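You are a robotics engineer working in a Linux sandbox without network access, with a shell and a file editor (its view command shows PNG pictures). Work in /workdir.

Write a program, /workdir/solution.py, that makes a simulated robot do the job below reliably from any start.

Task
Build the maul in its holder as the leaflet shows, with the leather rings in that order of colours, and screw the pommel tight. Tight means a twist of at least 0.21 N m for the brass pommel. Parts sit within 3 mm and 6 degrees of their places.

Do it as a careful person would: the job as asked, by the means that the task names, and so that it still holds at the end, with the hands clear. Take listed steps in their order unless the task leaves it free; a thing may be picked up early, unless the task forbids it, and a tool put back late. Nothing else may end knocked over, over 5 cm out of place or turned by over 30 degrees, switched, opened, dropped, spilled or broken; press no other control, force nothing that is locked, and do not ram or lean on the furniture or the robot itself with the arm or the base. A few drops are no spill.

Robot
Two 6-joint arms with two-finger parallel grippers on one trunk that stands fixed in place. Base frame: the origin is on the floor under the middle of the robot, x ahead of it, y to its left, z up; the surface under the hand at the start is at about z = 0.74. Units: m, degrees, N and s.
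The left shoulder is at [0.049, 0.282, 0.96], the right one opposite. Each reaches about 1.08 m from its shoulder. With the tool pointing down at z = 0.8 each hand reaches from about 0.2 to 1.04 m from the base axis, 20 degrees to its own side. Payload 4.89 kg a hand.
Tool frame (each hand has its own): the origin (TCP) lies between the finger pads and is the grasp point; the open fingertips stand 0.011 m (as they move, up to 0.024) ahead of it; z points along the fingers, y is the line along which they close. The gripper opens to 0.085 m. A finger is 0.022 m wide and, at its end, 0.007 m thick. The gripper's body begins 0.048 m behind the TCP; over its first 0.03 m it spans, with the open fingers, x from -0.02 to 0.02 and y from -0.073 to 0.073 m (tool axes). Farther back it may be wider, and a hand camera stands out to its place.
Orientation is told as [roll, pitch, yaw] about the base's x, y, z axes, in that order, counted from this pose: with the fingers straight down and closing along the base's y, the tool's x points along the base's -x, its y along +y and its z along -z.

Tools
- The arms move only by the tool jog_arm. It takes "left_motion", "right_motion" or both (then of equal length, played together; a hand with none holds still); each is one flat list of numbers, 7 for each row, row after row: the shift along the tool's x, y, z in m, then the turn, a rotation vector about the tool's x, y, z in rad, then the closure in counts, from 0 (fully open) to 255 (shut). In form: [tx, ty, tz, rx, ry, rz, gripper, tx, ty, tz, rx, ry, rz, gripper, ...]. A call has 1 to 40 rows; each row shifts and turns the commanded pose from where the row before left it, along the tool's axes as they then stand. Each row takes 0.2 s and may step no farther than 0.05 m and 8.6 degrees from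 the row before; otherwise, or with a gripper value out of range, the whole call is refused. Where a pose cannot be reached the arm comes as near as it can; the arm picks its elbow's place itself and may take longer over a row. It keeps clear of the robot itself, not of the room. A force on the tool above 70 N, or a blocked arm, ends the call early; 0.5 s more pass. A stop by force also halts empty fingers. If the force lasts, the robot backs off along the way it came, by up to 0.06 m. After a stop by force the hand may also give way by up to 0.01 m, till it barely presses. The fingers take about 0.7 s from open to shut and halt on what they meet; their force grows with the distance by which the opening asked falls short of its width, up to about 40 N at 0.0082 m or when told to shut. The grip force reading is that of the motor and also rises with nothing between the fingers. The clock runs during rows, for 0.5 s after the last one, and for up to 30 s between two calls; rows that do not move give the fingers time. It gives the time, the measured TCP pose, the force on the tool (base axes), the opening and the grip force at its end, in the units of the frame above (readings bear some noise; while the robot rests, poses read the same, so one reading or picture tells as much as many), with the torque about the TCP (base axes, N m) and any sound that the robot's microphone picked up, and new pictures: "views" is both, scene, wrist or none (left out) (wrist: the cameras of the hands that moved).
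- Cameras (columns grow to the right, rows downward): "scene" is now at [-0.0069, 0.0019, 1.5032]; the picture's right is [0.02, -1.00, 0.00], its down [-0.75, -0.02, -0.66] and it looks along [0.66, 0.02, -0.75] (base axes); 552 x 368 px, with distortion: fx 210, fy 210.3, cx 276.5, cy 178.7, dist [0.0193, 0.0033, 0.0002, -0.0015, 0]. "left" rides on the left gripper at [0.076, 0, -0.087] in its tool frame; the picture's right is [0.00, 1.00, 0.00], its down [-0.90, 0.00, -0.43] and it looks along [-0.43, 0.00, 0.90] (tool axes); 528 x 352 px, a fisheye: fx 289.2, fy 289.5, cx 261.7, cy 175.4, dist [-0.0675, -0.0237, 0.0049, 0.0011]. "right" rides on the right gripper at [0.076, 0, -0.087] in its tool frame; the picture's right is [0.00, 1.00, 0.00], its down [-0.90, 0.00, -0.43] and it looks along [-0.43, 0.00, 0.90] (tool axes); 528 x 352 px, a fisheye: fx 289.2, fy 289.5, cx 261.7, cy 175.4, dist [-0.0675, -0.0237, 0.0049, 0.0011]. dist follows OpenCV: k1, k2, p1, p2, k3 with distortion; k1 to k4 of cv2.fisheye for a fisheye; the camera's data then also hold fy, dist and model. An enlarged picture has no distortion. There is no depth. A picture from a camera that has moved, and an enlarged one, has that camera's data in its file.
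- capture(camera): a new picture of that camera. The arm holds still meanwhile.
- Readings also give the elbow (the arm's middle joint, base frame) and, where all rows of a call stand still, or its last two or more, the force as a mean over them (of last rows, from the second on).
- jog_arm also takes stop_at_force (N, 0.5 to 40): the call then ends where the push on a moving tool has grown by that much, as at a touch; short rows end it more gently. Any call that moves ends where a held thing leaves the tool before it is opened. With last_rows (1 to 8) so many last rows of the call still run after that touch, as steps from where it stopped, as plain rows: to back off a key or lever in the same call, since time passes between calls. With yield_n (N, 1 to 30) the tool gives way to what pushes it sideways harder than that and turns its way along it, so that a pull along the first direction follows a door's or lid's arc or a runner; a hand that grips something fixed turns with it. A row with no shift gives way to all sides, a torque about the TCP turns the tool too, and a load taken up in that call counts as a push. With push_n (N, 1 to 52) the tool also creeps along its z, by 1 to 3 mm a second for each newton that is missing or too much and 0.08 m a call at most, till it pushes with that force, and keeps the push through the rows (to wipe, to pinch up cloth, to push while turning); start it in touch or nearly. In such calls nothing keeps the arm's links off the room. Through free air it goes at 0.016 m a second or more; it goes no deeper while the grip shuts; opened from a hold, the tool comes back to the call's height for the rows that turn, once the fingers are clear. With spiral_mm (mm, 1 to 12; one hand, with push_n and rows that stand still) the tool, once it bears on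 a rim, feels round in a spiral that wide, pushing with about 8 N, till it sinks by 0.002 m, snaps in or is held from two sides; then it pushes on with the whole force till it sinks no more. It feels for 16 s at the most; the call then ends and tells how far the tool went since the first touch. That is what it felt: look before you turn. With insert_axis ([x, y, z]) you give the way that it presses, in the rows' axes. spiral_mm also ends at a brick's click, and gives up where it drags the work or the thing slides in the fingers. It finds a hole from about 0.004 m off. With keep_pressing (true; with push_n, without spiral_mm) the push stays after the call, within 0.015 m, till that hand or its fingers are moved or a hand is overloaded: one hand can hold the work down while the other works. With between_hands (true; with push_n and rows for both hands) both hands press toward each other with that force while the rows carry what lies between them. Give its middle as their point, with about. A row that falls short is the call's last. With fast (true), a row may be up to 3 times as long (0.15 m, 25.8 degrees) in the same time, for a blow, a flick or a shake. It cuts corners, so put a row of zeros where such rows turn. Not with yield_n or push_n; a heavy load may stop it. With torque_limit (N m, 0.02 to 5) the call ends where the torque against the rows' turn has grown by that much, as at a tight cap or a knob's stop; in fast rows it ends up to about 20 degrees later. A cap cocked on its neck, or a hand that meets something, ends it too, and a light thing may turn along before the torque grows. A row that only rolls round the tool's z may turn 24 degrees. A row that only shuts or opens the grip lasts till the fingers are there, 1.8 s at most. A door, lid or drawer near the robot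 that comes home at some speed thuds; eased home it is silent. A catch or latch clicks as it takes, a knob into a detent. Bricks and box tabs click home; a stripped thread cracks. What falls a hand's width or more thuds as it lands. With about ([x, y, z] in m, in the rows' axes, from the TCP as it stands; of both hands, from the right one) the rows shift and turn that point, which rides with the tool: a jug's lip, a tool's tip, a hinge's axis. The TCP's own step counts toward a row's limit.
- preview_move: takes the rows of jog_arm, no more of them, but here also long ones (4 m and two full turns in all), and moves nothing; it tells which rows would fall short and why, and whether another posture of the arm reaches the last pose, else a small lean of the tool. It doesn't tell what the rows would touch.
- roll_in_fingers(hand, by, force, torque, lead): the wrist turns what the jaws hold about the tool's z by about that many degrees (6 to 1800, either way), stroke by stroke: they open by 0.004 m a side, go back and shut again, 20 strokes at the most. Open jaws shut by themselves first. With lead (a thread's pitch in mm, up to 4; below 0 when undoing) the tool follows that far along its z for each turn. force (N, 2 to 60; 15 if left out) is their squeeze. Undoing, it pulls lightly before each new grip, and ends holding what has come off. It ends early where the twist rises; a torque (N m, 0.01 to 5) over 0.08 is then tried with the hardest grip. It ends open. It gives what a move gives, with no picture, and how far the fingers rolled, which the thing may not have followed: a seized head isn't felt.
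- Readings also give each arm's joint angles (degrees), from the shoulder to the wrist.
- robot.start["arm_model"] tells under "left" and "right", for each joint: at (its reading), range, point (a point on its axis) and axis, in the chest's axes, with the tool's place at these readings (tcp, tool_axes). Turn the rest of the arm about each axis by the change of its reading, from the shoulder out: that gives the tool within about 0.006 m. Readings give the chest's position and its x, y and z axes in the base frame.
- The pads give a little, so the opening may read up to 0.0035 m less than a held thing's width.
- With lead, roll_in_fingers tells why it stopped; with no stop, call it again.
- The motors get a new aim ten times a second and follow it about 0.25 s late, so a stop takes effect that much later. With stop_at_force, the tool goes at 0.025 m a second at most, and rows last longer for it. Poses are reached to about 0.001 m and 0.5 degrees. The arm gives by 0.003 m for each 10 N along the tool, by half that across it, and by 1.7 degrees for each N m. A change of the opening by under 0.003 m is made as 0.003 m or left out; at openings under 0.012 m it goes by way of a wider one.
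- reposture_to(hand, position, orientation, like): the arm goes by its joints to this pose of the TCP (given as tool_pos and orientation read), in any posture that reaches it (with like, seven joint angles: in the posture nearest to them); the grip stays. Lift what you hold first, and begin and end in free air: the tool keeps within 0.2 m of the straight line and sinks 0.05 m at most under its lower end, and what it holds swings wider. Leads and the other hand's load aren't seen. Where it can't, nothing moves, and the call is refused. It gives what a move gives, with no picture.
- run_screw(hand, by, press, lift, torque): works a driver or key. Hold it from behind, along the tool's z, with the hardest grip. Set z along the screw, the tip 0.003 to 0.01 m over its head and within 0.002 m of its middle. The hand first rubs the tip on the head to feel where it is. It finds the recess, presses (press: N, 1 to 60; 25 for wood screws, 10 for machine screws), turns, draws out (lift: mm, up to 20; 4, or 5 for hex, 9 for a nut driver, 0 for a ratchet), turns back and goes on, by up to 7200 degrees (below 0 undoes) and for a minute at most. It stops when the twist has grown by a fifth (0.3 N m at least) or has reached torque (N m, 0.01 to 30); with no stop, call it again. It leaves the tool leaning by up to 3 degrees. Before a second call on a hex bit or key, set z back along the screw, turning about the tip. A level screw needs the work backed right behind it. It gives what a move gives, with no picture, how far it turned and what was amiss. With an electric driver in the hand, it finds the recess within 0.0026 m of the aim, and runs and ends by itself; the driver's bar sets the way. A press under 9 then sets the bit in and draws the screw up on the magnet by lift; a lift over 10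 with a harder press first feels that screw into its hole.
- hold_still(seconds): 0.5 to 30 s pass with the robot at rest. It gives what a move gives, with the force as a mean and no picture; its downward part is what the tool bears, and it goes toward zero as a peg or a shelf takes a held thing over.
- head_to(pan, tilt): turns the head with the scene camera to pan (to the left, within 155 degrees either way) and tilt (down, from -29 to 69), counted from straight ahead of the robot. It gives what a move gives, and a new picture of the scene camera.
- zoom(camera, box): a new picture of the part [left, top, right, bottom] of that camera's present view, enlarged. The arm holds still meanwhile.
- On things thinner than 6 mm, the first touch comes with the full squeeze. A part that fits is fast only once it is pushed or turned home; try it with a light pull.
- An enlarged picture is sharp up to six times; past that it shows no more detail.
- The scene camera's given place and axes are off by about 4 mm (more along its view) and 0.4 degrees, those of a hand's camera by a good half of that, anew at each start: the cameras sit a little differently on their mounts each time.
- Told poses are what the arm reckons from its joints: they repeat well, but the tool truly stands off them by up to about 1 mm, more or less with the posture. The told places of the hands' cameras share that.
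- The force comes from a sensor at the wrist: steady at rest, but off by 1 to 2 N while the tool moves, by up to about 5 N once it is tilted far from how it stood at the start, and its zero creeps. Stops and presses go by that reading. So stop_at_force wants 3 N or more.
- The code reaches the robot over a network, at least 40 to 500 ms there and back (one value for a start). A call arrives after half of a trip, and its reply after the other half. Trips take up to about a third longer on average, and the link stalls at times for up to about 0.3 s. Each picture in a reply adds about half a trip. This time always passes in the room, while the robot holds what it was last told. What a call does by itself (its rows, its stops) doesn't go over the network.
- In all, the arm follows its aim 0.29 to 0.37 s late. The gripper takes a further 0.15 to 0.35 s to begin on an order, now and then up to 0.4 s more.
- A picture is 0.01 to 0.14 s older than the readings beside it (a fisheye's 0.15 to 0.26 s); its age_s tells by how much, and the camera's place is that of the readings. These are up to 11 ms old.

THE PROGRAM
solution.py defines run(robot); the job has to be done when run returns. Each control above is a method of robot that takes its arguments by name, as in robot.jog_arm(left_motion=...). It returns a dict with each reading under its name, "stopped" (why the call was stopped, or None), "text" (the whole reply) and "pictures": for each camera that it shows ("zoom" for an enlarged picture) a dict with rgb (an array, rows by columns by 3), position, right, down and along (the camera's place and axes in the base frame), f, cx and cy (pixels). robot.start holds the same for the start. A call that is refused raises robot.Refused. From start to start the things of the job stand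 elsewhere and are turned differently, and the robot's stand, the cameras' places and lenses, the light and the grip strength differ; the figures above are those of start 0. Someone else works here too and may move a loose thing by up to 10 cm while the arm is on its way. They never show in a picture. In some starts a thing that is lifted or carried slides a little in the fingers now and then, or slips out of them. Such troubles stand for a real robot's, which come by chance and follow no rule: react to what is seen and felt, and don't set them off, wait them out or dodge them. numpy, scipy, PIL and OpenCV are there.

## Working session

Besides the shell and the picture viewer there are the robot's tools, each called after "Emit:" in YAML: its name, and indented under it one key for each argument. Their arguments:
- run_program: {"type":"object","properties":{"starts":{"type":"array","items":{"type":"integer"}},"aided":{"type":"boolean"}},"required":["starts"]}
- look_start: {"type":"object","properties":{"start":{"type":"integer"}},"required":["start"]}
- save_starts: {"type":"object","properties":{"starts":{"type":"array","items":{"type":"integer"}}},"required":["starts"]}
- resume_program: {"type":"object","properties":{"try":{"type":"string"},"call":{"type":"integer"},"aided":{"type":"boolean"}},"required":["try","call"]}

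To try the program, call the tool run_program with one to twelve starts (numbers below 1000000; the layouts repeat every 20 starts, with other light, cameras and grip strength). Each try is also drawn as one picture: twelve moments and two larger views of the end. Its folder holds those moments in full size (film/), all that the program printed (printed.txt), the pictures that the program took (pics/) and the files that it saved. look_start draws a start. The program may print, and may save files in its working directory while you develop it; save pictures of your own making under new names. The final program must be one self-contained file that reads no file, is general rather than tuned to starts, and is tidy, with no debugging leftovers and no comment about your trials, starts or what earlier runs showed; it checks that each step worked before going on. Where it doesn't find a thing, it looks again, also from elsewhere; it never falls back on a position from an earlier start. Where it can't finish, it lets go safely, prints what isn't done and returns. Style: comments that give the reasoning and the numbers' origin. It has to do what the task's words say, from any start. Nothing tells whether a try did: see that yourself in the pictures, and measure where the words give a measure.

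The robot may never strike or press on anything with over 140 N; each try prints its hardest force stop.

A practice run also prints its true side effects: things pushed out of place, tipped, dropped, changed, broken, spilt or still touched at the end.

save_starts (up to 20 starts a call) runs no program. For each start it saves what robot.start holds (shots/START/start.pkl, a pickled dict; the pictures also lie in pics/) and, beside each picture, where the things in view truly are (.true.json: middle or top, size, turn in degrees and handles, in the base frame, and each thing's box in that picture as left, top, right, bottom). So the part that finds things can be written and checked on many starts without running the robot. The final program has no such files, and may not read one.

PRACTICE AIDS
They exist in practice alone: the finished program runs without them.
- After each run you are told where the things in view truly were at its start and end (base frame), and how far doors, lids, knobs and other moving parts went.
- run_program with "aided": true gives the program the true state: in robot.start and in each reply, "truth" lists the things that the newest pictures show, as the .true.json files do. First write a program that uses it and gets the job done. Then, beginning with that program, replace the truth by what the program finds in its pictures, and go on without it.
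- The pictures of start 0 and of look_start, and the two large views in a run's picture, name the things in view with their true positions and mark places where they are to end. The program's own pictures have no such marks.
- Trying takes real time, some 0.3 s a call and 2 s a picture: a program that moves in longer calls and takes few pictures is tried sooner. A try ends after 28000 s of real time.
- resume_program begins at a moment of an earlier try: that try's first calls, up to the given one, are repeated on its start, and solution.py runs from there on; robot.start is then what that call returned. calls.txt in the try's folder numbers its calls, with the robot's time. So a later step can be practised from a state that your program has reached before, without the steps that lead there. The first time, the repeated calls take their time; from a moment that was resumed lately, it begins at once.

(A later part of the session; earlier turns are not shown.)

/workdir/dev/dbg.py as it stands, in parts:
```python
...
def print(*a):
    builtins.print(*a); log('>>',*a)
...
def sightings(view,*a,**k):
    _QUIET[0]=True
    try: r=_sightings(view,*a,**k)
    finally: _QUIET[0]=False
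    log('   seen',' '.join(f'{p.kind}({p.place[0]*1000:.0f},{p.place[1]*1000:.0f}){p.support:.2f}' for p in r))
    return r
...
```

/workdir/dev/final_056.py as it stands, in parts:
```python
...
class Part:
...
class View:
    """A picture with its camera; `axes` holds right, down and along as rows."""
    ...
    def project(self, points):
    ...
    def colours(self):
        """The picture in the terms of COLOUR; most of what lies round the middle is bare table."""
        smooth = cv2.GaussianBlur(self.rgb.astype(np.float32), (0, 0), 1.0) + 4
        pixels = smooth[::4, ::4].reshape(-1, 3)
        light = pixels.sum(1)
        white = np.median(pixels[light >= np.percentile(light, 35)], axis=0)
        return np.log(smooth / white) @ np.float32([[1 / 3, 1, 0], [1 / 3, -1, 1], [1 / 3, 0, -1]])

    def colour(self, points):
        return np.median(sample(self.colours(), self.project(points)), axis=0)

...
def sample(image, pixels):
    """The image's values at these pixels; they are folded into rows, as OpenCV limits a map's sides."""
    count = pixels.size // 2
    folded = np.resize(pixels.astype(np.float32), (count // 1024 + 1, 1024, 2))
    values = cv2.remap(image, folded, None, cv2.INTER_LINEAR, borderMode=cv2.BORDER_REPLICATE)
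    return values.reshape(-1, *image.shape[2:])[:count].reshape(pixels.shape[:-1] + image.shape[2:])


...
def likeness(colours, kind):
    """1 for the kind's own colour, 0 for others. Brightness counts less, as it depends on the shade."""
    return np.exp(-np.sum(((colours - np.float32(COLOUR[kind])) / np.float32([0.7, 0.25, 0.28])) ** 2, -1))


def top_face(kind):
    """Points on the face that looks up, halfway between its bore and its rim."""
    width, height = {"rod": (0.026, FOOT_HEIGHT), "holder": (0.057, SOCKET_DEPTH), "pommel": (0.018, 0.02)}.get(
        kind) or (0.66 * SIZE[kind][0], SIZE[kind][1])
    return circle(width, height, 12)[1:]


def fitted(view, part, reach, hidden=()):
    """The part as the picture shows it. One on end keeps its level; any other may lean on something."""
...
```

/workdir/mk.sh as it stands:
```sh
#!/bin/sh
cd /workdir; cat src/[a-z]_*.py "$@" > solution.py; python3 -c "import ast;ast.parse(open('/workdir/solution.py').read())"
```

Emit:
run_program:
  starts: [50,51,52,53,54,55,56,57,58,59]

```text
start 50: the program ran to its end; ended at 680 s after 270 calls; force stops 0; side effects: none; picture: runs/056_start50/film.png
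truly, at the start (base frame, m): core rod middle [0.697, -0.114, 0.84], turned 105.0 degrees; maul head middle [0.617, 0.295, 0.771], turned -142.0 degrees; brass ferrule middle [0.48, -0.189, 0.746], turned 80.0 degrees; leather ring middle [0.515, -0.034, 0.745], turned -43.0 degrees; leather ring middle [0.554, -0.135, 0.745], turned 65.0 degrees; leather ring middle [0.666, 0.18, 0.745], turned -125.0 degrees; leather ring middle [0.556, 0.172, 0.745], turned 8.0 degrees; leather ring middle [0.373, -0.014, 0.745], turned 65.0 degrees; leather ring middle [0.471, 0.233, 0.745], turned -3.0 degrees; leather ring middle [0.385, -0.091, 0.745], turned 170.0 degrees; leather ring middle [0.476, 0.089, 0.745], turned -151.0 degrees; leather ring middle [0.717, 0.044, 0.745], turned -138.0 degrees; brass pommel middle [0.403, -0.148, 0.752], turned 159.0 degrees; pony jaw middle [0.508, -0.339, 0.831], turned -90.0 degrees; pony jaw middle [0.43, -0.339, 0.831], turned -90.0 degrees; stitching pony leaflet middle [0.699, -0.595, 0.873], turned -90.0 degrees
truly, at the end (base frame, m): core rod middle [0.6, 0.08, 0.852], turned 88.0 degrees; maul head middle [0.6, 0.08, 0.796], turned -163.0 degrees; brass ferrule middle [0.6, 0.08, 0.833], turned 76.0 degrees; leather ring middle [0.6, 0.081, 0.844], turned -47.0 degrees; leather ring middle [0.6, 0.08, 0.921], turned 51.0 degrees; leather ring middle [0.599, 0.08, 0.866], turned -100.0 degrees; leather ring middle [0.6, 0.081, 0.899], turned 13.0 degrees; leather ring middle [0.6, 0.081, 0.888], turned 56.0 degrees; leather ring middle [0.6, 0.08, 0.877], turned -9.0 degrees; leather ring middle [0.6, 0.08, 0.91], turned 159.0 degrees; leather ring middle [0.6, 0.081, 0.855], turned -155.0 degrees; leather ring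 middle [0.6, 0.08, 0.932], turned 38.0 degrees; brass pommel middle [0.6, 0.08, 0.95], turned 82.0 degrees; pony jaw middle [0.508, -0.339, 0.831], turned -90.0 degrees; pony jaw middle [0.43, -0.339, 0.831], turned -90.0 degrees; stitching pony leaflet middle [0.699, -0.595, 0.873], turned -90.0 degrees
Step 2, head: the head is no longer where it was seen.
Step 12, black ring: the right arm fell short: stopped in row 12 (right hand): the held thing left the tool; the commanded pose is now the measured one.
Step 13, pommel: the left arm fell short: stopped in row 3 (left hand): the held thing left the tool; the commanded pose is now the measured one.
Step 13, pommel: the left arm fell short: stopped in row 3 (left hand): the held thing left the tool; the commanded pose is now the measured one.
The pommel took a twist of 0.42 N m.
The maul is built and its pommel is tight.

start 51: the program ran to its end; ended at 635 s after 240 calls; force stops 0; side effects: none; picture: runs/056_start51/film.png
truly, at the start (base frame, m): core rod middle [0.662, 0.213, 0.84], turned -94.0 degrees; maul head middle [0.705, -0.073, 0.771], turned 116.0 degrees; brass ferrule middle [0.607, -0.133, 0.746], turned 119.0 degrees; leather ring middle [0.463, -0.219, 0.745], turned -94.0 degrees; leather ring middle [0.54, -0.104, 0.745], turned -129.0 degrees; leather ring middle [0.509, 0.035, 0.745], turned -178.0 degrees; leather ring middle [0.726, 0.25, 0.745], turned -112.0 degrees; leather ring middle [0.577, -0.042, 0.745], turned 177.0 degrees; leather ring middle [0.427, 0.202, 0.745], turned 21.0 degrees; leather ring middle [0.774, 0.121, 0.745], turned 157.0 degrees; leather ring middle [0.421, -0.164, 0.745], turned 73.0 degrees; leather ring middle [0.578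, 0.299, 0.745], turned -178.0 degrees; brass pommel middle [0.787, 0.012, 0.752], turned 3.0 degrees; pony jaw middle [0.558, -0.339, 0.831], turned -90.0 degrees; pony jaw middle [0.48, -0.339, 0.831], turned -90.0 degrees; spacer block middle [0.402, -0.345, 0.793], turned -90.0 degrees
truly, at the end (base frame, m): core rod middle [0.65, 0.08, 0.852], turned -92.0 degrees; maul head middle [0.649, 0.08, 0.796], turned 112.0 degrees; brass ferrule middle [0.65, 0.08, 0.833], turned 114.0 degrees; leather ring middle [0.649, 0.08, 0.932], turned -116.0 degrees; leather ring middle [0.65, 0.08, 0.91], turned -146.0 degrees; leather ring middle [0.65, 0.08, 0.866], turned 171.0 degrees; leather ring middle [0.65, 0.08, 0.877], turned -125.0 degrees; leather ring middle [0.65, 0.08, 0.888], turned 163.0 degrees; leather ring middle [0.65, 0.08, 0.899], turned 5.0 degrees; leather ring middle [0.65, 0.08, 0.855], turned 144.0 degrees; leather ring middle [0.65, 0.08, 0.921], turned 54.0 degrees; leather ring middle [0.65, 0.08, 0.844], turned 176.0 degrees; brass pommel middle [0.65, 0.08, 0.95], turned -64.0 degrees; pony jaw middle [0.48, -0.339, 0.831], turned -90.0 degrees; pony jaw middle [0.558, -0.339, 0.831], turned -90.0 degrees; spacer block middle [0.402, -0.345, 0.793], turned -90.0 degrees
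Step 11, brown ring: the brown ring is no longer where it was seen.
The pommel took a twist of 0.44 N m.
The maul is built and its pommel is tight.

start 52: the program ran to its end; ended at 663 s after 259 calls; force stops 0; side effects: none; picture: runs/056_start52/film.png
truly, at the start (base frame, m): core rod middle [0.435, -0.149, 0.84], turned -125.0 degrees; maul head middle [0.514, 0.37, 0.771], turned -75.0 degrees; brass ferrule middle [0.572, -0.113, 0.746], turned 161.0 degrees; leather ring middle [0.724, -0.034, 0.745], turned 114.0 degrees; leather ring middle [0.444, 0.051, 0.745], turned 33.0 degrees; leather ring middle [0.445, 0.149, 0.745], turned -98.0 degrees; leather ring middle [0.513, 0.07, 0.745], turned -38.0 degrees; leather ring middle [0.63, -0.005, 0.745], turned 87.0 degrees; leather ring middle [0.501, 0.213, 0.745], turned 40.0 degrees; leather ring middle [0.369, 0.004, 0.745], turned -61.0 degrees; leather ring middle [0.59, 0.269, 0.745], turned -44.0 degrees; leather ring middle [0.672, 0.367, 0.745], turned -126.0 degrees; brass pommel middle [0.717, 0.182, 0.752], turned -111.0 degrees; pony jaw middle [0.508, -0.289, 0.831], turned -90.0 degrees; silver concho middle [0.655, 0.432, 0.762], turned 90.0 degrees; leather rosette middle [0.655, 0.494, 0.759], turned -90.0 degrees
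truly, at the end (base frame, m): core rod middle [0.6, 0.13, 0.852], turned -92.0 degrees; maul head middle [0.6, 0.13, 0.796], turned -79.0 degrees; brass ferrule middle [0.601, 0.13, 0.833], turned 156.0 degrees; leather ring middle [0.6, 0.13, 0.932], turned 3.0 degrees; leather ring middle [0.6, 0.13, 0.91], turned -169.0 degrees; leather ring middle [0.6, 0.13, 0.866], turned -124.0 degrees; leather ring middle [0.6, 0.13, 0.899], turned -54.0 degrees; leather ring middle [0.6, 0.13, 0.888], turned 73.0 degrees; leather ring middle [0.6, 0.13, 0.877], turned 28.0 degrees; leather ring middle [0.6, 0.13, 0.921], turned -80.0 degrees; leather ring middle [0.6, 0.13, 0.855], turned -53.0 degrees; leather ring middle [0.6, 0.13, 0.844], turned 108.0 degrees; brass pommel middle [0.6, 0.13, 0.95], turned -62.0 degrees; pony jaw middle [0.508, -0.289, 0.831], turned -90.0 degrees; pony jaw middle [0.43, -0.289, 0.831], turned -90.0 degrees; stitching pony leaflet middle [0.699, -0.545, 0.873], turned -90.0 degrees
Step 10, brown ring: the left arm fell short: stopped in row 14 (left hand): the held thing left the tool; the commanded pose is now the measured one.
Step 13, pommel: the left arm fell short: stopped in row 5 (left hand): the held thing left the tool; the commanded pose is now the measured one.
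The pommel took a twist of 0.41 N m.
The maul is built and its pommel is tight.

start 53: the program ran to its end; ended at 673 s after 273 calls; force stops 0; side effects: none; picture: runs/056_start53/film.png
truly, at the start (base frame, m): core rod middle [0.454, -0.12, 0.84], turned -109.0 degrees; maul head middle [0.707, 0.236, 0.771], turned -30.0 degrees; brass ferrule middle [0.852, -0.123, 0.746], turned 79.0 degrees; leather ring middle [0.471, -0.21, 0.745], turned 156.0 degrees; leather ring middle [0.528, -0.083, 0.745], turned 60.0 degrees; leather ring middle [0.74, -0.01, 0.745], turned 46.0 degrees; leather ring middle [0.424, 0.154, 0.745], turned -87.0 degrees; leather ring middle [0.738, 0.152, 0.745], turned 17.0 degrees; leather ring middle [0.481, 0.059, 0.745], turned 160.0 degrees; leather ring middle [0.737, -0.175, 0.745], turned 130.0 degrees; leather ring middle [0.525, 0.158, 0.745], turned -125.0 degrees; leather ring middle [0.605, 0.243, 0.745], turned 68.0 degrees; brass pommel middle [0.679, -0.096, 0.752], turned -53.0 degrees; pony jaw middle [0.558, -0.339, 0.831], turned -90.0 degrees; pony jaw middle [0.48, -0.339, 0.831], turned -90.0 degrees; jaw rack middle [0.48, -0.345, 0.752], turned -90.0 degrees
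truly, at the end (base frame, m): core rod middle [0.65, 0.08, 0.852], turned -92.0 degrees; maul head middle [0.65, 0.081, 0.796], turned -72.0 degrees; brass ferrule middle [0.65, 0.08, 0.833], turned 81.0 degrees; leather ring middle [0.65, 0.081, 0.932], turned 114.0 degrees; leather ring middle [0.65, 0.081, 0.866], turned 39.0 degrees; leather ring middle [0.65, 0.081, 0.91], turned 27.0 degrees; leather ring middle [0.65, 0.081, 0.877], turned -111.0 degrees; leather ring middle [0.65, 0.081, 0.888], turned 65.0 degrees; leather ring middle [0.65, 0.08, 0.899], turned 130.0 degrees; leather ring middle [0.65, 0.08, 0.921], turned 93.0 degrees; leather ring middle [0.65, 0.08, 0.855], turned -137.0 degrees; leather ring middle [0.65, 0.08, 0.844], turned 54.0 degrees; brass pommel middle [0.65, 0.08, 0.949], turned -123.0 degrees; pony jaw middle [0.558, -0.339, 0.831], turned -90.0 degrees; pony jaw middle [0.48, -0.339, 0.831], turned -90.0 degrees; spacer block middle [0.402, -0.345, 0.793], turned -90.0 degrees
Step 2, head: the left arm fell short: stopped in row 3 (left hand): the held thing left the tool; the commanded pose is now the measured one.
The pommel took a twist of 0.41 N m.
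The maul is built and its pommel is tight.

start 54: the program ran to its end; ended at 618 s after 213 calls; force stops 0; side effects: none; picture: runs/056_start54/film.png
truly, at the start (base frame, m): core rod middle [0.727, 0.113, 0.84], turned 156.0 degrees; maul head middle [0.713, 0.269, 0.771], turned -58.0 degrees; brass ferrule middle [0.552, -0.09, 0.746], turned -152.0 degrees; leather ring middle [0.58, 0.313, 0.745], turned -66.0 degrees; leather ring middle [0.441, 0.302, 0.745], turned 89.0 degrees; leather ring middle [0.501, 0.085, 0.745], turned 159.0 degrees; leather ring middle [0.574, 0.031, 0.745], turned -172.0 degrees; leather ring middle [0.477, -0.024, 0.745], turned -108.0 degrees; leather ring middle [0.497, 0.297, 0.745], turned 78.0 degrees; leather ring middle [0.545, -0.187, 0.745], turned 110.0 degrees; leather ring middle [0.42, 0.042, 0.745], turned 144.0 degrees; leather ring middle [0.419, 0.194, 0.745], turned -55.0 degrees; brass pommel middle [0.63, -0.04, 0.752], turned -146.0 degrees; pony jaw middle [0.508, -0.289, 0.831], turned -90.0 degrees; silver concho middle [0.655, 0.432, 0.762], turned 90.0 degrees; leather rosette middle [0.655, 0.494, 0.759], turned -90.0 degrees
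truly, at the end (base frame, m): core rod middle [0.6, 0.13, 0.852], turned 148.0 degrees; maul head middle [0.6, 0.13, 0.796], turned -62.0 degrees; brass ferrule middle [0.6, 0.13, 0.833], turned -155.0 degrees; leather ring middle [0.6, 0.13, 0.844], turned -70.0 degrees; leather ring middle [0.6, 0.13, 0.855], turned 26.0 degrees; leather ring middle [0.6, 0.13, 0.91], turned 150.0 degrees; leather ring middle [0.6, 0.13, 0.899], turned 149.0 degrees; leather ring middle [0.6, 0.13, 0.888], turned -117.0 degrees; leather ring middle [0.6, 0.13, 0.877], turned 87.0 degrees; leather ring middle [0.6, 0.13, 0.921], turned 175.0 degrees; leather ring middle [0.6, 0.13, 0.866], turned 139.0 degrees; leather ring middle [0.6, 0.13, 0.932], turned -67.0 degrees; brass pommel middle [0.6, 0.13, 0.95], turned 176.0 degrees; pony jaw middle [0.508, -0.289, 0.831], turned -90.0 degrees; pony jaw middle [0.43, -0.289, 0.831], turned -90.0 degrees; stitching pony leaflet middle [0.699, -0.545, 0.873], turned -90.0 degrees
The pommel took a twist of 0.42 N m.
The maul is built and its pommel is tight.

start 55: the program ran to its end; ended at 712 s after 259 calls; force stops 0; side effects: none; picture: runs/056_start55/film.png
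truly, at the start (base frame, m): core rod middle [0.521, -0.052, 0.84], turned -8.0 degrees; maul head middle [0.758, 0.213, 0.771], turned 79.0 degrees; brass ferrule middle [0.587, -0.254, 0.746], turned 155.0 degrees; leather ring middle [0.394, -0.061, 0.745], turned 54.0 degrees; leather ring middle [0.438, 0.182, 0.745], turned 21.0 degrees; leather ring middle [0.681, 0.026, 0.745], turned -40.0 degrees; leather ring middle [0.548, 0.104, 0.745], turned -67.0 degrees; leather ring middle [0.518, -0.285, 0.745], turned 24.0 degrees; leather ring middle [0.632, 0.126, 0.745], turned 174.0 degrees; leather ring middle [0.644, -0.135, 0.745], turned -167.0 degrees; leather ring middle [0.467, -0.168, 0.745], turned 53.0 degrees; leather ring middle [0.49, 0.038, 0.745], turned 122.0 degrees; brass pommel middle [0.57, -0.164, 0.752], turned -141.0 degrees; pony jaw middle [0.508, -0.439, 0.831], turned -90.0 degrees; pony jaw middle [0.43, -0.439, 0.831], turned -90.0 degrees; silver concho middle [0.655, 0.282, 0.762], turned 90.0 degrees
truly, at the end (base frame, m): core rod middle [0.6, -0.02, 0.852], turned -32.0 degrees; maul head middle [0.6, -0.02, 0.796], turned 29.0 degrees; brass ferrule middle [0.6, -0.02, 0.833], turned -96.0 degrees; leather ring middle [0.6, -0.02, 0.844], turned 48.0 degrees; leather ring middle [0.6, -0.02, 0.855], turned -1.0 degrees; leather ring middle [0.6, -0.02, 0.921], turned -56.0 degrees; leather ring middle [0.6, -0.02, 0.877], turned -76.0 degrees; leather ring middle [0.6, -0.02, 0.888], turned 16.0 degrees; leather ring middle [0.6, -0.02, 0.899], turned 177.0 degrees; leather ring middle [0.6, -0.02, 0.91], turned 164.0 degrees; leather ring middle [0.6, -0.02, 0.866], turned 106.0 degrees; leather ring middle [0.6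, -0.02, 0.932], turned 102.0 degrees; brass pommel middle [0.6, -0.02, 0.95], turned 170.0 degrees; pony jaw middle [0.508, -0.439, 0.831], turned -90.0 degrees; pony jaw middle [0.43, -0.439, 0.831], turned -90.0 degrees; spacer block middle [0.352, -0.445, 0.793], turned -90.0 degrees
Step 9, red ring: the red ring is no longer where it was seen.
Step 13, pommel: the left arm fell short: stopped in row 3 (left hand): the held thing left the tool; the commanded pose is now the measured one.
The pommel took a twist of 0.41 N m.
The maul is built and its pommel is tight.

start 56: the program ran to its end; ended at 681 s after 237 calls; force stops 0; side effects: none; picture: runs/056_start56/film.png
truly, at the start (base frame, m): core rod middle [0.612, -0.14, 0.84], turned 40.0 degrees; maul head middle [0.58, 0.154, 0.771], turned -135.0 degrees; brass ferrule middle [0.672, 0.185, 0.746], turned 161.0 degrees; leather ring middle [0.697, -0.075, 0.745], turned -130.0 degrees; leather ring middle [0.434, -0.082, 0.745], turned 92.0 degrees; leather ring middle [0.491, 0.096, 0.745], turned 38.0 degrees; leather ring middle [0.622, 0.249, 0.745], turned 87.0 degrees; leather ring middle [0.645, -0.253, 0.745], turned 12.0 degrees; leather ring middle [0.418, 0.008, 0.745], turned -6.0 degrees; leather ring middle [0.517, -0.014, 0.745], turned -77.0 degrees; leather ring middle [0.729, 0.007, 0.745], turned -157.0 degrees; leather ring middle [0.784, 0.253, 0.745], turned 105.0 degrees; brass pommel middle [0.756, -0.151, 0.752], turned -21.0 degrees; pony jaw middle [0.558, -0.389, 0.831], turned -90.0 degrees; pony jaw middle [0.48, -0.389, 0.831], turned -90.0 degrees; silver concho middle [0.705, 0.332, 0.762], turned 90.0 degrees
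truly, at the end (base frame, m): core rod middle [0.65, 0.03, 0.852], turned 28.0 degrees; maul head middle [0.65, 0.03, 0.796], turned -145.0 degrees; brass ferrule middle [0.65, 0.03, 0.833], turned 156.0 degrees; leather ring middle [0.65, 0.03, 0.932], turned -171.0 degrees; leather ring middle [0.65, 0.03, 0.866], turned 103.0 degrees; leather ring middle [0.65, 0.03, 0.855], turned 33.0 degrees; leather ring middle [0.65, 0.031, 0.877], turned 83.0 degrees; leather ring middle [0.65, 0.03, 0.888], turned 6.0 degrees; leather ring middle [0.65, 0.03, 0.899], turned -13.0 degrees; leather ring middle [0.65, 0.03, 0.91], turned -86.0 degrees; leather ring middle [0.65, 0.03, 0.921], turned -137.0 degrees; leather ring middle [0.65, 0.031, 0.844], turned 56.0 degrees; brass pommel middle [0.65, 0.03, 0.95], turned -50.0 degrees; pony jaw middle [0.48, -0.389, 0.831], turned -90.0 degrees; pony jaw middle [0.558, -0.389, 0.831], turned -90.0 degrees; spacer block middle [0.402, -0.395, 0.793], turned -90.0 degrees
The pommel took a twist of 0.41 N m.
The maul is built and its pommel is tight.

start 57: the program ran to its end; ended at 741 s after 305 calls; force stops 0; side effects: none; picture: runs/056_start57/film.png
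truly, at the start (base frame, m): core rod middle [0.803, -0.051, 0.84], turned -115.0 degrees; maul head middle [0.476, -0.001, 0.771], turned -87.0 degrees; brass ferrule middle [0.675, -0.221, 0.746], turned 119.0 degrees; leather ring middle [0.701, -0.058, 0.745], turned 39.0 degrees; leather ring middle [0.827, 0.114, 0.745], turned 97.0 degrees; leather ring middle [0.688, -0.124, 0.745], turned 177.0 degrees; leather ring middle [0.514, -0.109, 0.745], turned 59.0 degrees; leather ring middle [0.599, 0.024, 0.745], turned 44.0 degrees; leather ring middle [0.564, -0.044, 0.745], turned -94.0 degrees; leather ring middle [0.672, 0.227, 0.745], turned 81.0 degrees; leather ring middle [0.74, -0.218, 0.745], turned -28.0 degrees; leather ring middle [0.766, 0.132, 0.745], turned -165.0 degrees; brass pommel middle [0.766, -0.121, 0.752], turned 25.0 degrees; pony jaw middle [0.608, -0.389, 0.831], turned -90.0 degrees; pony jaw middle [0.53, -0.389, 0.831], turned -90.0 degrees; jaw rack middle [0.53, -0.395, 0.752], turned -90.0 degrees
truly, at the end (base frame, m): core rod middle [0.7, 0.03, 0.852], turned -92.0 degrees; maul head middle [0.7, 0.03, 0.796], turned -92.0 degrees; brass ferrule middle [0.7, 0.03, 0.833], turned -128.0 degrees; leather ring middle [0.7, 0.03, 0.932], turned -39.0 degrees; leather ring middle [0.7, 0.03, 0.866], turned 80.0 degrees; leather ring middle [0.7, 0.031, 0.91], turned 150.0 degrees; leather ring middle [0.7, 0.031, 0.877], turned 54.0 degrees; leather ring middle [0.7, 0.03, 0.888], turned -23.0 degrees; leather ring middle [0.7, 0.03, 0.899], turned -119.0 degrees; leather ring middle [0.7, 0.03, 0.855], turned 67.0 degrees; leather ring middle [0.7, 0.031, 0.921], turned 46.0 degrees; leather ring middle [0.7, 0.03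, 0.844], turned -162.0 degrees; brass pommel middle [0.7, 0.03, 0.95], turned -32.0 degrees; pony jaw middle [0.53, -0.389, 0.831], turned -90.0 degrees; pony jaw middle [0.608, -0.389, 0.831], turned -90.0 degrees; spacer block middle [0.452, -0.395, 0.793], turned -90.0 degrees
Step 12, black ring: the black ring and the rod's tip were not both seen by the right camera.
Step 13, pommel: the pommel and the rod's tip were not both seen by the right camera.
The pommel took a twist of 0.34 N m.
The maul is built and its pommel is tight.

start 58: the program ran to its end; ended at 636 s after 277 calls; force stops 0; side effects: none; picture: runs/056_start58/film.png
truly, at the start (base frame, m): core rod middle [0.605, 0.012, 0.84], turned 55.0 degrees; maul head middle [0.8, 0.132, 0.771], turned -77.0 degrees; brass ferrule middle [0.765, -0.195, 0.746], turned -103.0 degrees; leather ring middle [0.77, -0.08, 0.745], turned -175.0 degrees; leather ring middle [0.805, 0.05, 0.745], turned -20.0 degrees; leather ring middle [0.532, -0.134, 0.745], turned 62.0 degrees; leather ring middle [0.689, 0.152, 0.745], turned -120.0 degrees; leather ring middle [0.489, -0.244, 0.745], turned -50.0 degrees; leather ring middle [0.563, 0.205, 0.745], turned -34.0 degrees; leather ring middle [0.636, -0.184, 0.745], turned -159.0 degrees; leather ring middle [0.586, 0.086, 0.745], turned -115.0 degrees; leather ring middle [0.772, 0.237, 0.745], turned 95.0 degrees; brass pommel middle [0.683, -0.097, 0.752], turned -102.0 degrees; pony jaw middle [0.53, -0.389, 0.831], turned -90.0 degrees; pony jaw middle [0.608, -0.389, 0.831], turned -90.0 degrees; spacer block middle [0.452, -0.395, 0.793], turned -90.0 degrees
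truly, at the end (base frame, m): core rod middle [0.7, 0.03, 0.852], turned 28.0 degrees; maul head middle [0.7, 0.031, 0.796], turned -83.0 degrees; brass ferrule middle [0.7, 0.03, 0.833], turned 10.0 degrees; leather ring middle [0.7, 0.03, 0.932], turned -127.0 degrees; leather ring middle [0.7, 0.03, 0.921], turned -79.0 degrees; leather ring middle [0.7, 0.03, 0.866], turned 60.0 degrees; leather ring middle [0.7, 0.03, 0.899], turned -143.0 degrees; leather ring middle [0.7, 0.03, 0.888], turned 7.0 degrees; leather ring middle [0.7, 0.03, 0.877], turned -73.0 degrees; leather ring middle [0.7, 0.03, 0.91], turned 175.0 degrees; leather ring middle [0.7, 0.03, 0.855], turned -129.0 degrees; leather ring middle [0.7, 0.03, 0.844], turned 84.0 degrees; brass pommel middle [0.7, 0.03, 0.95], turned -158.0 degrees; pony jaw middle [0.53, -0.389, 0.831], turned -90.0 degrees; pony jaw middle [0.608, -0.389, 0.831], turned -90.0 degrees; spacer block middle [0.452, -0.395, 0.793], turned -90.0 degrees
Step 12, black ring: the right arm fell short: stopped in row 11 (right hand): the held thing left the tool; the commanded pose is now the measured one.
The pommel took a twist of 0.34 N m.
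The maul is built and its pommel is tight.

start 59: the program ran to its end; ended at 782 s after 367 calls; force stops 0; side effects: none; picture: runs/056_start59/film.png
truly, at the start (base frame, m): core rod middle [0.462, -0.102, 0.84], turned 123.0 degrees; maul head middle [0.676, 0.106, 0.771], turned -65.0 degrees; brass ferrule middle [0.555, -0.058, 0.746], turned -29.0 degrees; leather ring middle [0.701, -0.117, 0.745], turned -170.0 degrees; leather ring middle [0.683, 0.183, 0.745], turned -126.0 degrees; leather ring middle [0.532, 0.03, 0.745], turned 44.0 degrees; leather ring middle [0.432, -0.004, 0.745], turned -123.0 degrees; leather ring middle [0.699, -0.211, 0.745], turned 117.0 degrees; leather ring middle [0.432, 0.06, 0.745], turned -156.0 degrees; leather ring middle [0.768, -0.265, 0.745], turned -54.0 degrees; leather ring middle [0.531, -0.153, 0.745], turned -134.0 degrees; leather ring middle [0.449, 0.166, 0.745], turned 12.0 degrees; brass pommel middle [0.389, -0.1, 0.752], turned 172.0 degrees; pony jaw middle [0.558, -0.439, 0.831], turned -90.0 degrees; pony jaw middle [0.48, -0.439, 0.831], turned -90.0 degrees; spacer block middle [0.402, -0.445, 0.793], turned -90.0 degrees
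truly, at the end (base frame, m): core rod middle [0.65, -0.02, 0.852], turned 148.0 degrees; maul head middle [0.65, -0.02, 0.796], turned -72.0 degrees; brass ferrule middle [0.65, -0.02, 0.833], turned -9.0 degrees; leather ring middle [0.65, -0.02, 0.932], turned 98.0 degrees; leather ring middle [0.65, -0.02, 0.855], turned -165.0 degrees; leather ring middle [0.65, -0.02, 0.866], turned 34.0 degrees; leather ring middle [0.65, -0.02, 0.899], turned -143.0 degrees; leather ring middle [0.65, -0.02, 0.888], turned -169.0 degrees; leather ring middle [0.65, -0.02, 0.877], turned -168.0 degrees; leather ring middle [0.65, -0.02, 0.921], turned 24.0 degrees; leather ring middle [0.65, -0.02, 0.91], turned -158.0 degrees; leather ring middle [0.65, -0.02, 0.844], turned 3.0 degrees; brass pommel middle [0.65, -0.02, 0.95], turned 167.0 degrees; pony jaw middle [0.48, -0.439, 0.831], turned -90.0 degrees; pony jaw middle [0.558, -0.439, 0.831], turned -90.0 degrees; spacer block middle [0.402, -0.445, 0.793], turned -90.0 degrees
Step 11, brown ring: the right arm fell short: stopped in row 9 (right hand): the held thing left the tool; the commanded pose is now the measured one.
Step 13, pommel: no pommel was found within reach.
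The pommel took a twist of 0.32 N m.
The maul is built and its pommel is tight.
```

```bash
cd /workdir && cmp solution.py dev/final_056.py && cmp solution.py runs/056_start59/solution.py && echo same; ls runs/056_start50 runs/056_start50/film; python3 - <<'E'
import cv2,glob,numpy as np
for f in sorted(glob.glob('runs/056_start50/film/*')): print(f,cv2.imread(f).shape if f.endswith(('png','jpg')) else '')
print(cv2.imread('runs/056_start50/film.png').shape)
E
```

```text
same
runs/056_start50:
calls.txt
film
film.png
pics
printed.txt
solution.py

runs/056_start50/film:
00_0s.png
01_26s.png
02_54s.png
03_104s.png
04_145s.png
05_184s.png
06_233s.png
07_295s.png
08_367s.png
09_456s.png
10_573s.png
11_680s.png
runs/056_start50/film/00_0s.png (400, 640, 3)
runs/056_start50/film/01_26s.png (400, 640, 3)
runs/056_start50/film/02_54s.png (400, 640, 3)
runs/056_start50/film/03_104s.png (400, 640, 3)
runs/056_start50/film/04_145s.png (400, 640, 3)
runs/056_start50/film/05_184s.png (400, 640, 3)
runs/056_start50/film/06_233s.png (400, 640, 3)
runs/056_start50/film/07_295s.png (400, 640, 3)
runs/056_start50/film/08_367s.png (400, 640, 3)
runs/056_start50/film/09_456s.png (400, 640, 3)
runs/056_start50/film/10_573s.png (400, 640, 3)
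runs/056_start50/film/11_680s.png (400, 640, 3)
(1000, 1280, 3)
```

View /workdir/runs/056_start59/film.png

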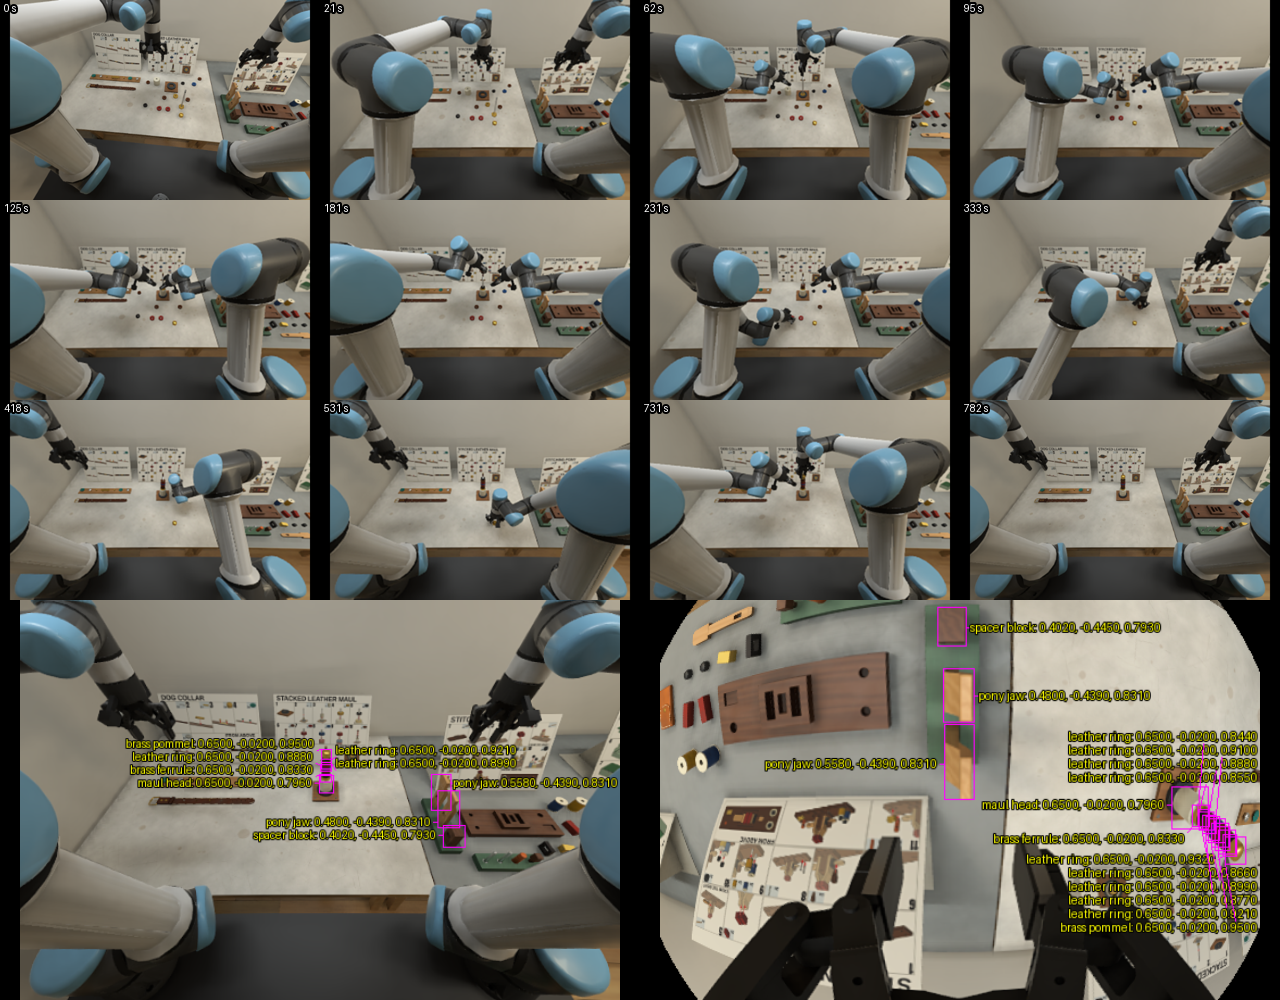

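```bash
cd /workdir && cut -c1-150 runs/056_start59/calls.txt | sed -n '195,260p'; echo; cut -c1-150 runs/056_start57/calls.txt | sed -n '170,235p'
```

```text
195 475.9 s zoom
196 479.6 s jog_arm
197 479.7 s zoom
198 482.3 s jog_arm
199 486.1 s jog_arm
200 486.2 s zoom
201 488.9 s jog_arm
202 491.8 s jog_arm
203 491.9 s zoom
204 494.3 s jog_arm
205 497.2 s jog_arm
206 497.2 s zoom
207 499.7 s jog_arm
208 506.0 s jog_arm
209 506.0 s zoom
210 530.8 s jog_arm
211 530.9 s zoom
212 533.7 s jog_arm
213 535.0 s jog_arm
214 538.5 s jog_arm
215 542.5 s jog_arm
216 542.6 s zoom
217 543.6 s zoom
218 547.6 s jog_arm
219 547.6 s zoom
220 550.9 s jog_arm
221 555.7 s jog_arm
222 558.2 s jog_arm
223 563.0 s jog_arm
224 567.8 s jog_arm
225 570.3 s jog_arm
226 575.1 s jog_arm
227 579.8 s jog_arm
228 582.4 s jog_arm
229 586.8 s jog_arm
230 591.5 s jog_arm
231 593.9 s jog_arm
232 599.0 s jog_arm
233 603.8 s jog_arm
234 606.4 s jog_arm
235 611.1 s jog_arm
236 615.9 s jog_arm
237 618.2 s jog_arm
238 622.5 s jog_arm
239 622.6 s zoom
240 626.7 s jog_arm
241 628.4 s jog_arm
242 629.6 s jog_arm
243 630.8 s jog_arm
244 631.9 s jog_arm
245 633.0 s jog_arm
246 634.2 s jog_arm
247 635.4 s jog_arm
248 636.5 s jog_arm
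249 637.7 s jog_arm
250 638.9 s jog_arm
251 640.0 s jog_arm
252 641.2 s jog_arm
253 642.4 s jog_arm
254 643.6 s jog_arm
255 644.7 s jog_arm
256 645.9 s jog_arm
257 647.1 s jog_arm
258 648.2 s jog_arm
259 649.4 s jog_arm
260 650.5 s jog_arm

170 442.2 s zoom
171 442.6 s zoom
172 443.5 s zoom
173 449.5 s jog_arm
174 449.8 s zoom
175 454.9 s jog_arm
176 455.1 s zoom
177 457.5 s jog_arm
178 459.0 s jog_arm
179 464.1 s jog_arm
180 467.7 s jog_arm
181 467.9 s zoom
182 468.9 s zoom
183 475.3 s jog_arm
184 478.6 s jog_arm
185 481.6 s jog_arm
186 481.8 s zoom
187 487.0 s jog_arm
188 487.2 s zoom
189 489.5 s jog_arm
190 491.0 s jog_arm
191 495.3 s jog_arm
192 495.6 s zoom
193 496.6 s zoom
194 501.9 s jog_arm
195 508.4 s jog_arm
196 510.8 s jog_arm
197 511.0 s zoom
198 514.6 s jog_arm
199 514.9 s zoom
200 518.2 s jog_arm
201 521.6 s jog_arm
202 521.8 s zoom
203 522.2 s zoom
204 522.8 s zoom
205 533.9 s jog_arm
206 534.1 s zoom
207 539.3 s jog_arm
208 539.5 s zoom
209 542.5 s jog_arm
210 544.0 s jog_arm
211 548.5 s jog_arm
212 552.3 s jog_arm
213 552.5 s zoom
214 553.5 s zoom
215 558.7 s jog_arm
216 558.9 s zoom
217 562.1 s jog_arm
218 567.0 s jog_arm
219 569.1 s jog_arm
220 574.4 s jog_arm
221 579.3 s jog_arm
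222 581.3 s jog_arm
223 586.2 s jog_arm
224 591.1 s jog_arm
225 593.2 s jog_arm
226 599.0 s jog_arm
227 603.9 s jog_arm
228 606.0 s jog_arm
229 612.5 s jog_arm
230 617.5 s jog_arm
231 619.6 s jog_arm
232 624.5 s jog_arm
233 629.5 s jog_arm
234 631.6 s jog_arm
235 636.6 s jog_arm
```

```bash
cd /workdir && python3 - <<'E'
import cv2,glob,numpy as np,os
def mont(s,lo,hi,out):
    fs=[f for f in sorted(glob.glob(f'runs/056_start{s}/pics/*_zoom.png')) if lo<=int(os.path.basename(f)[:3])<=hi]
    t=[]
    for f in fs:
        im=cv2.imread(f); k=250/max(im.shape[:2]); im=cv2.resize(im,None,fx=k,fy=k,interpolation=cv2.INTER_AREA)
        c=np.zeros((250,250,3),np.uint8); c[:im.shape[0],:im.shape[1]]=im[:250,:250]
        cv2.putText(c,os.path.basename(f)[:3],(3,16),0,0.6,(0,255,0),2); t.append(c)
    while len(t)%7: t.append(np.zeros_like(t[0]))
    cv2.imwrite(out,np.vstack([np.hstack(t[i:i+7]) for i in range(0,len(t),7)]))
mont(59,168,217,'/tmp/a.png'); mont(57,156,216,'/tmp/b.png')
E
```

```text
(no output)
```

View /tmp/a.png

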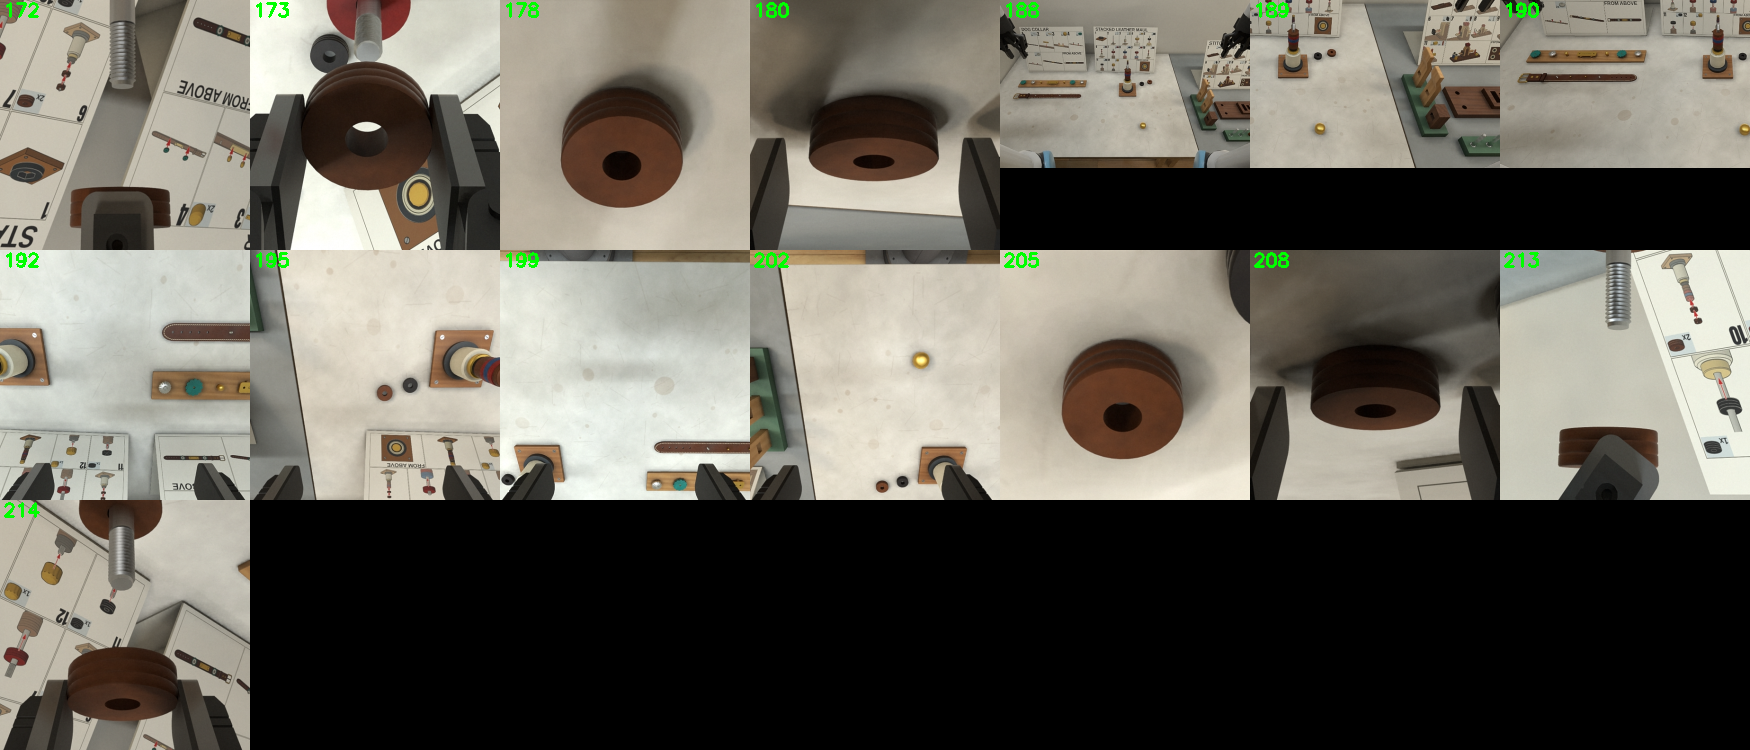

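View /tmp/b.png

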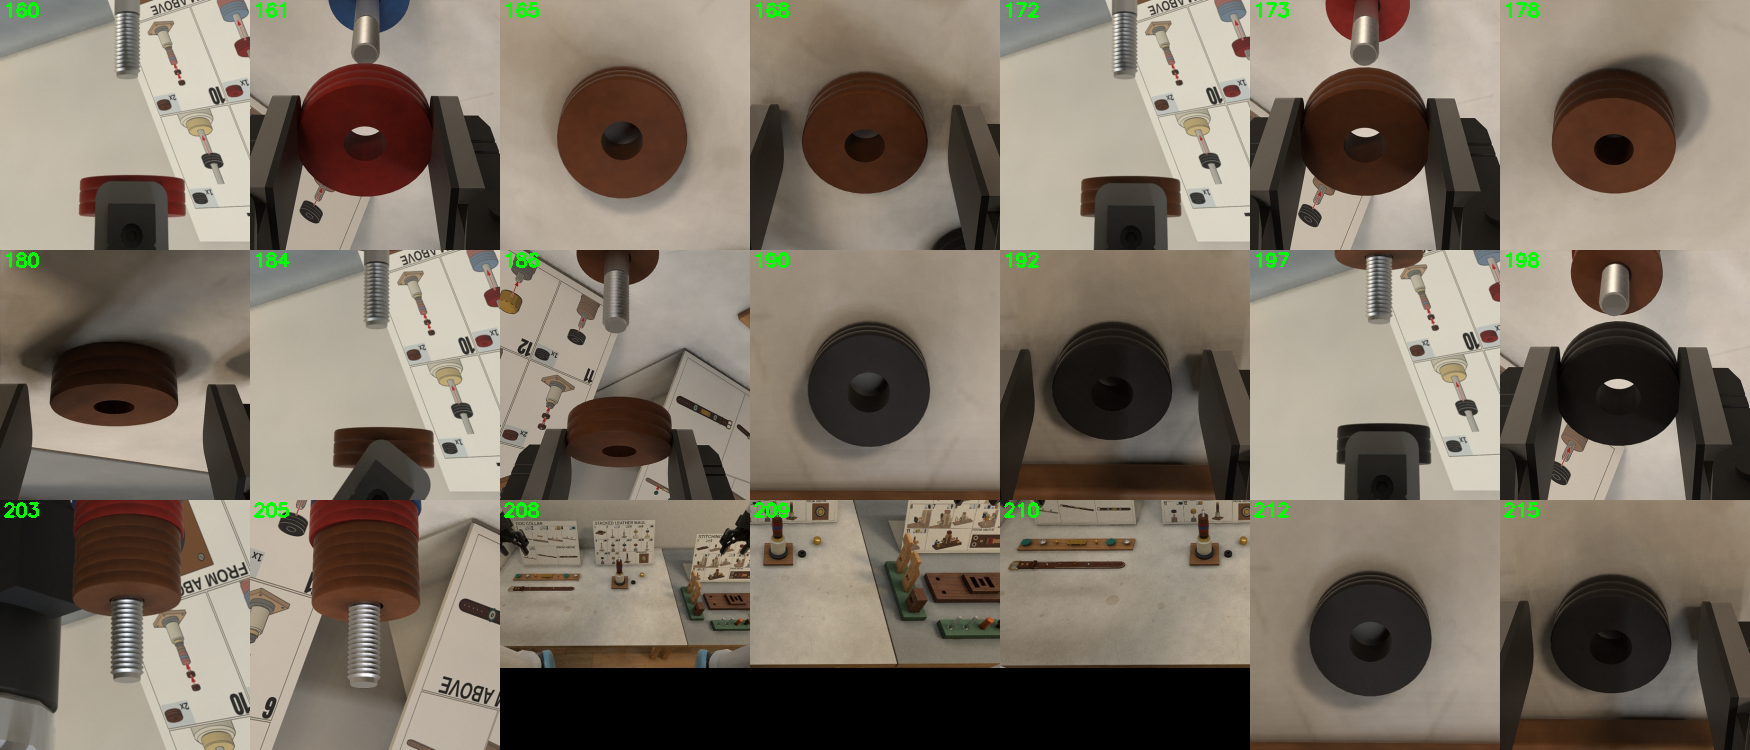

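```bash
cd /workdir && cat > /tmp/t59.py <<'E'
import sys,json,cv2,numpy as np
sys.path.insert(0,'/workdir/dev')
import final_056 as S
np.set_printoptions(precision=2,suppress=True)
def load(f):
    d=json.load(open(f+'.json')); d['rgb']=cv2.imread(f+'.png')[...,::-1].copy(); return S.View(d)
import glob,os
for n in ('189','202'):
    v=load(f'/workdir/runs/056_start59/pics/{n}_zoom')
    p=S.Part('pommel',np.array([0.389,-0.1,0.74]),np.eye(3))
    f=S.fitted(v,p,0.012); c=v.colour(f.place+S.top_face('pommel'))
    print(n,f.place*1000,f.support,c,S.likeness(c,'pommel'),[(x.place*1000,x.support) for x in S.sightings(v,{'pommel'},(0.3,0.5,-0.2,0))])
    al=S.likeness(v.colours(),'pommel'); face=S.top_face('pommel'); m=face.mean(0)
    print(S.sample(al,v.project(f.place+face)), S.sample(al,v.project(f.place+m+2.2*(face-m))).mean())
    print(S.sample(v.colours(),v.project(f.place+face)).T)
E
python3 /tmp/t59.py; ./mk.sh dev/dbg.py
```

```text
189 [384.47 -99.41 740.  ] 0.995 [-0.45  0.18  0.73] 0.68703085 [(array([384.48, -99.41, 740.  ]), 0.995), (array([384.47, -99.4 , 740.  ]), 0.995)]
[0.39 0.55 0.83 0.89 0.87 0.63 0.89 0.87 0.69 0.5  0.47 0.43] 0.16141765
[[-0.64 -0.56 -0.4  -0.29 -0.41 -0.48 -0.2  -0.15 -0.42 -0.56 -0.61 -0.64]
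 [ 0.21  0.2   0.16  0.13  0.14  0.17  0.14  0.14  0.19  0.2   0.21  0.22]
 [ 0.8   0.76  0.66  0.57  0.63  0.73  0.62  0.6   0.72  0.77  0.78  0.78]]
202 [ 391.48 -101.04  740.  ] 0.985 [-0.47  0.17  0.71] 0.74201715 [(array([ 391.48, -101.04,  740.  ]), 0.99)]
[0.57 0.71 0.83 0.84 0.71 0.68 0.71 0.6  0.64 0.77 0.53 0.62] 0.018265175
[[-0.57 -0.51 -0.4  -0.42 -0.53 -0.54 -0.4  -0.05 -0.07 -0.39 -0.56 -0.54]
 [ 0.19  0.19  0.17  0.17  0.18  0.18  0.17  0.03  0.05  0.17  0.2   0.19]
 [ 0.75  0.71  0.68  0.67  0.7   0.72  0.72  0.51  0.51  0.7   0.77  0.74]]
```

Emit:
run_program:
  starts: [57]
  aided: true

```text
start 57: the program ran to its end; ended at 757 s after 330 calls; force stops 0; side effects: none; picture: runs/057_start57/film.png
truly, at the start (base frame, m): core rod middle [0.803, -0.051, 0.84], turned -115.0 degrees; maul head middle [0.476, -0.001, 0.771], turned -87.0 degrees; brass ferrule middle [0.675, -0.221, 0.746], turned 119.0 degrees; leather ring middle [0.701, -0.058, 0.745], turned 39.0 degrees; leather ring middle [0.827, 0.114, 0.745], turned 97.0 degrees; leather ring middle [0.688, -0.124, 0.745], turned 177.0 degrees; leather ring middle [0.514, -0.109, 0.745], turned 59.0 degrees; leather ring middle [0.599, 0.024, 0.745], turned 44.0 degrees; leather ring middle [0.564, -0.044, 0.745], turned -94.0 degrees; leather ring middle [0.672, 0.227, 0.745], turned 81.0 degrees; leather ring middle [0.74, -0.218, 0.745], turned -28.0 degrees; leather ring middle [0.766, 0.132, 0.745], turned -165.0 degrees; brass pommel middle [0.766, -0.121, 0.752], turned 25.0 degrees; pony jaw middle [0.608, -0.389, 0.831], turned -90.0 degrees; pony jaw middle [0.53, -0.389, 0.831], turned -90.0 degrees; jaw rack middle [0.53, -0.395, 0.752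], turned -90.0 degrees
truly, at the end (base frame, m): core rod middle [0.7, 0.03, 0.852], turned -92.0 degrees; maul head middle [0.7, 0.03, 0.796], turned -94.0 degrees; brass ferrule middle [0.7, 0.03, 0.833], turned -132.0 degrees; leather ring middle [0.7, 0.03, 0.932], turned -55.0 degrees; leather ring middle [0.7, 0.03, 0.866], turned 71.0 degrees; leather ring middle [0.7, 0.03, 0.91], turned 136.0 degrees; leather ring middle [0.7, 0.03, 0.877], turned 44.0 degrees; leather ring middle [0.7, 0.03, 0.888], turned -39.0 degrees; leather ring middle [0.7, 0.03, 0.899], turned -129.0 degrees; leather ring middle [0.7, 0.03, 0.855], turned 60.0 degrees; leather ring middle [0.7, 0.03, 0.921], turned 46.0 degrees; leather ring middle [0.7, 0.03, 0.844], turned -167.0 degrees; brass pommel middle [0.7, 0.03, 0.949], turned -52.0 degrees; pony jaw middle [0.53, -0.389, 0.831], turned -90.0 degrees; pony jaw middle [0.608, -0.389, 0.831], turned -90.0 degrees; spacer block middle [0.452, -0.395, 0.793], turned -90.0 degrees
The pommel took a twist of 0.36 N m.
The maul is built and its pommel is tight.
```

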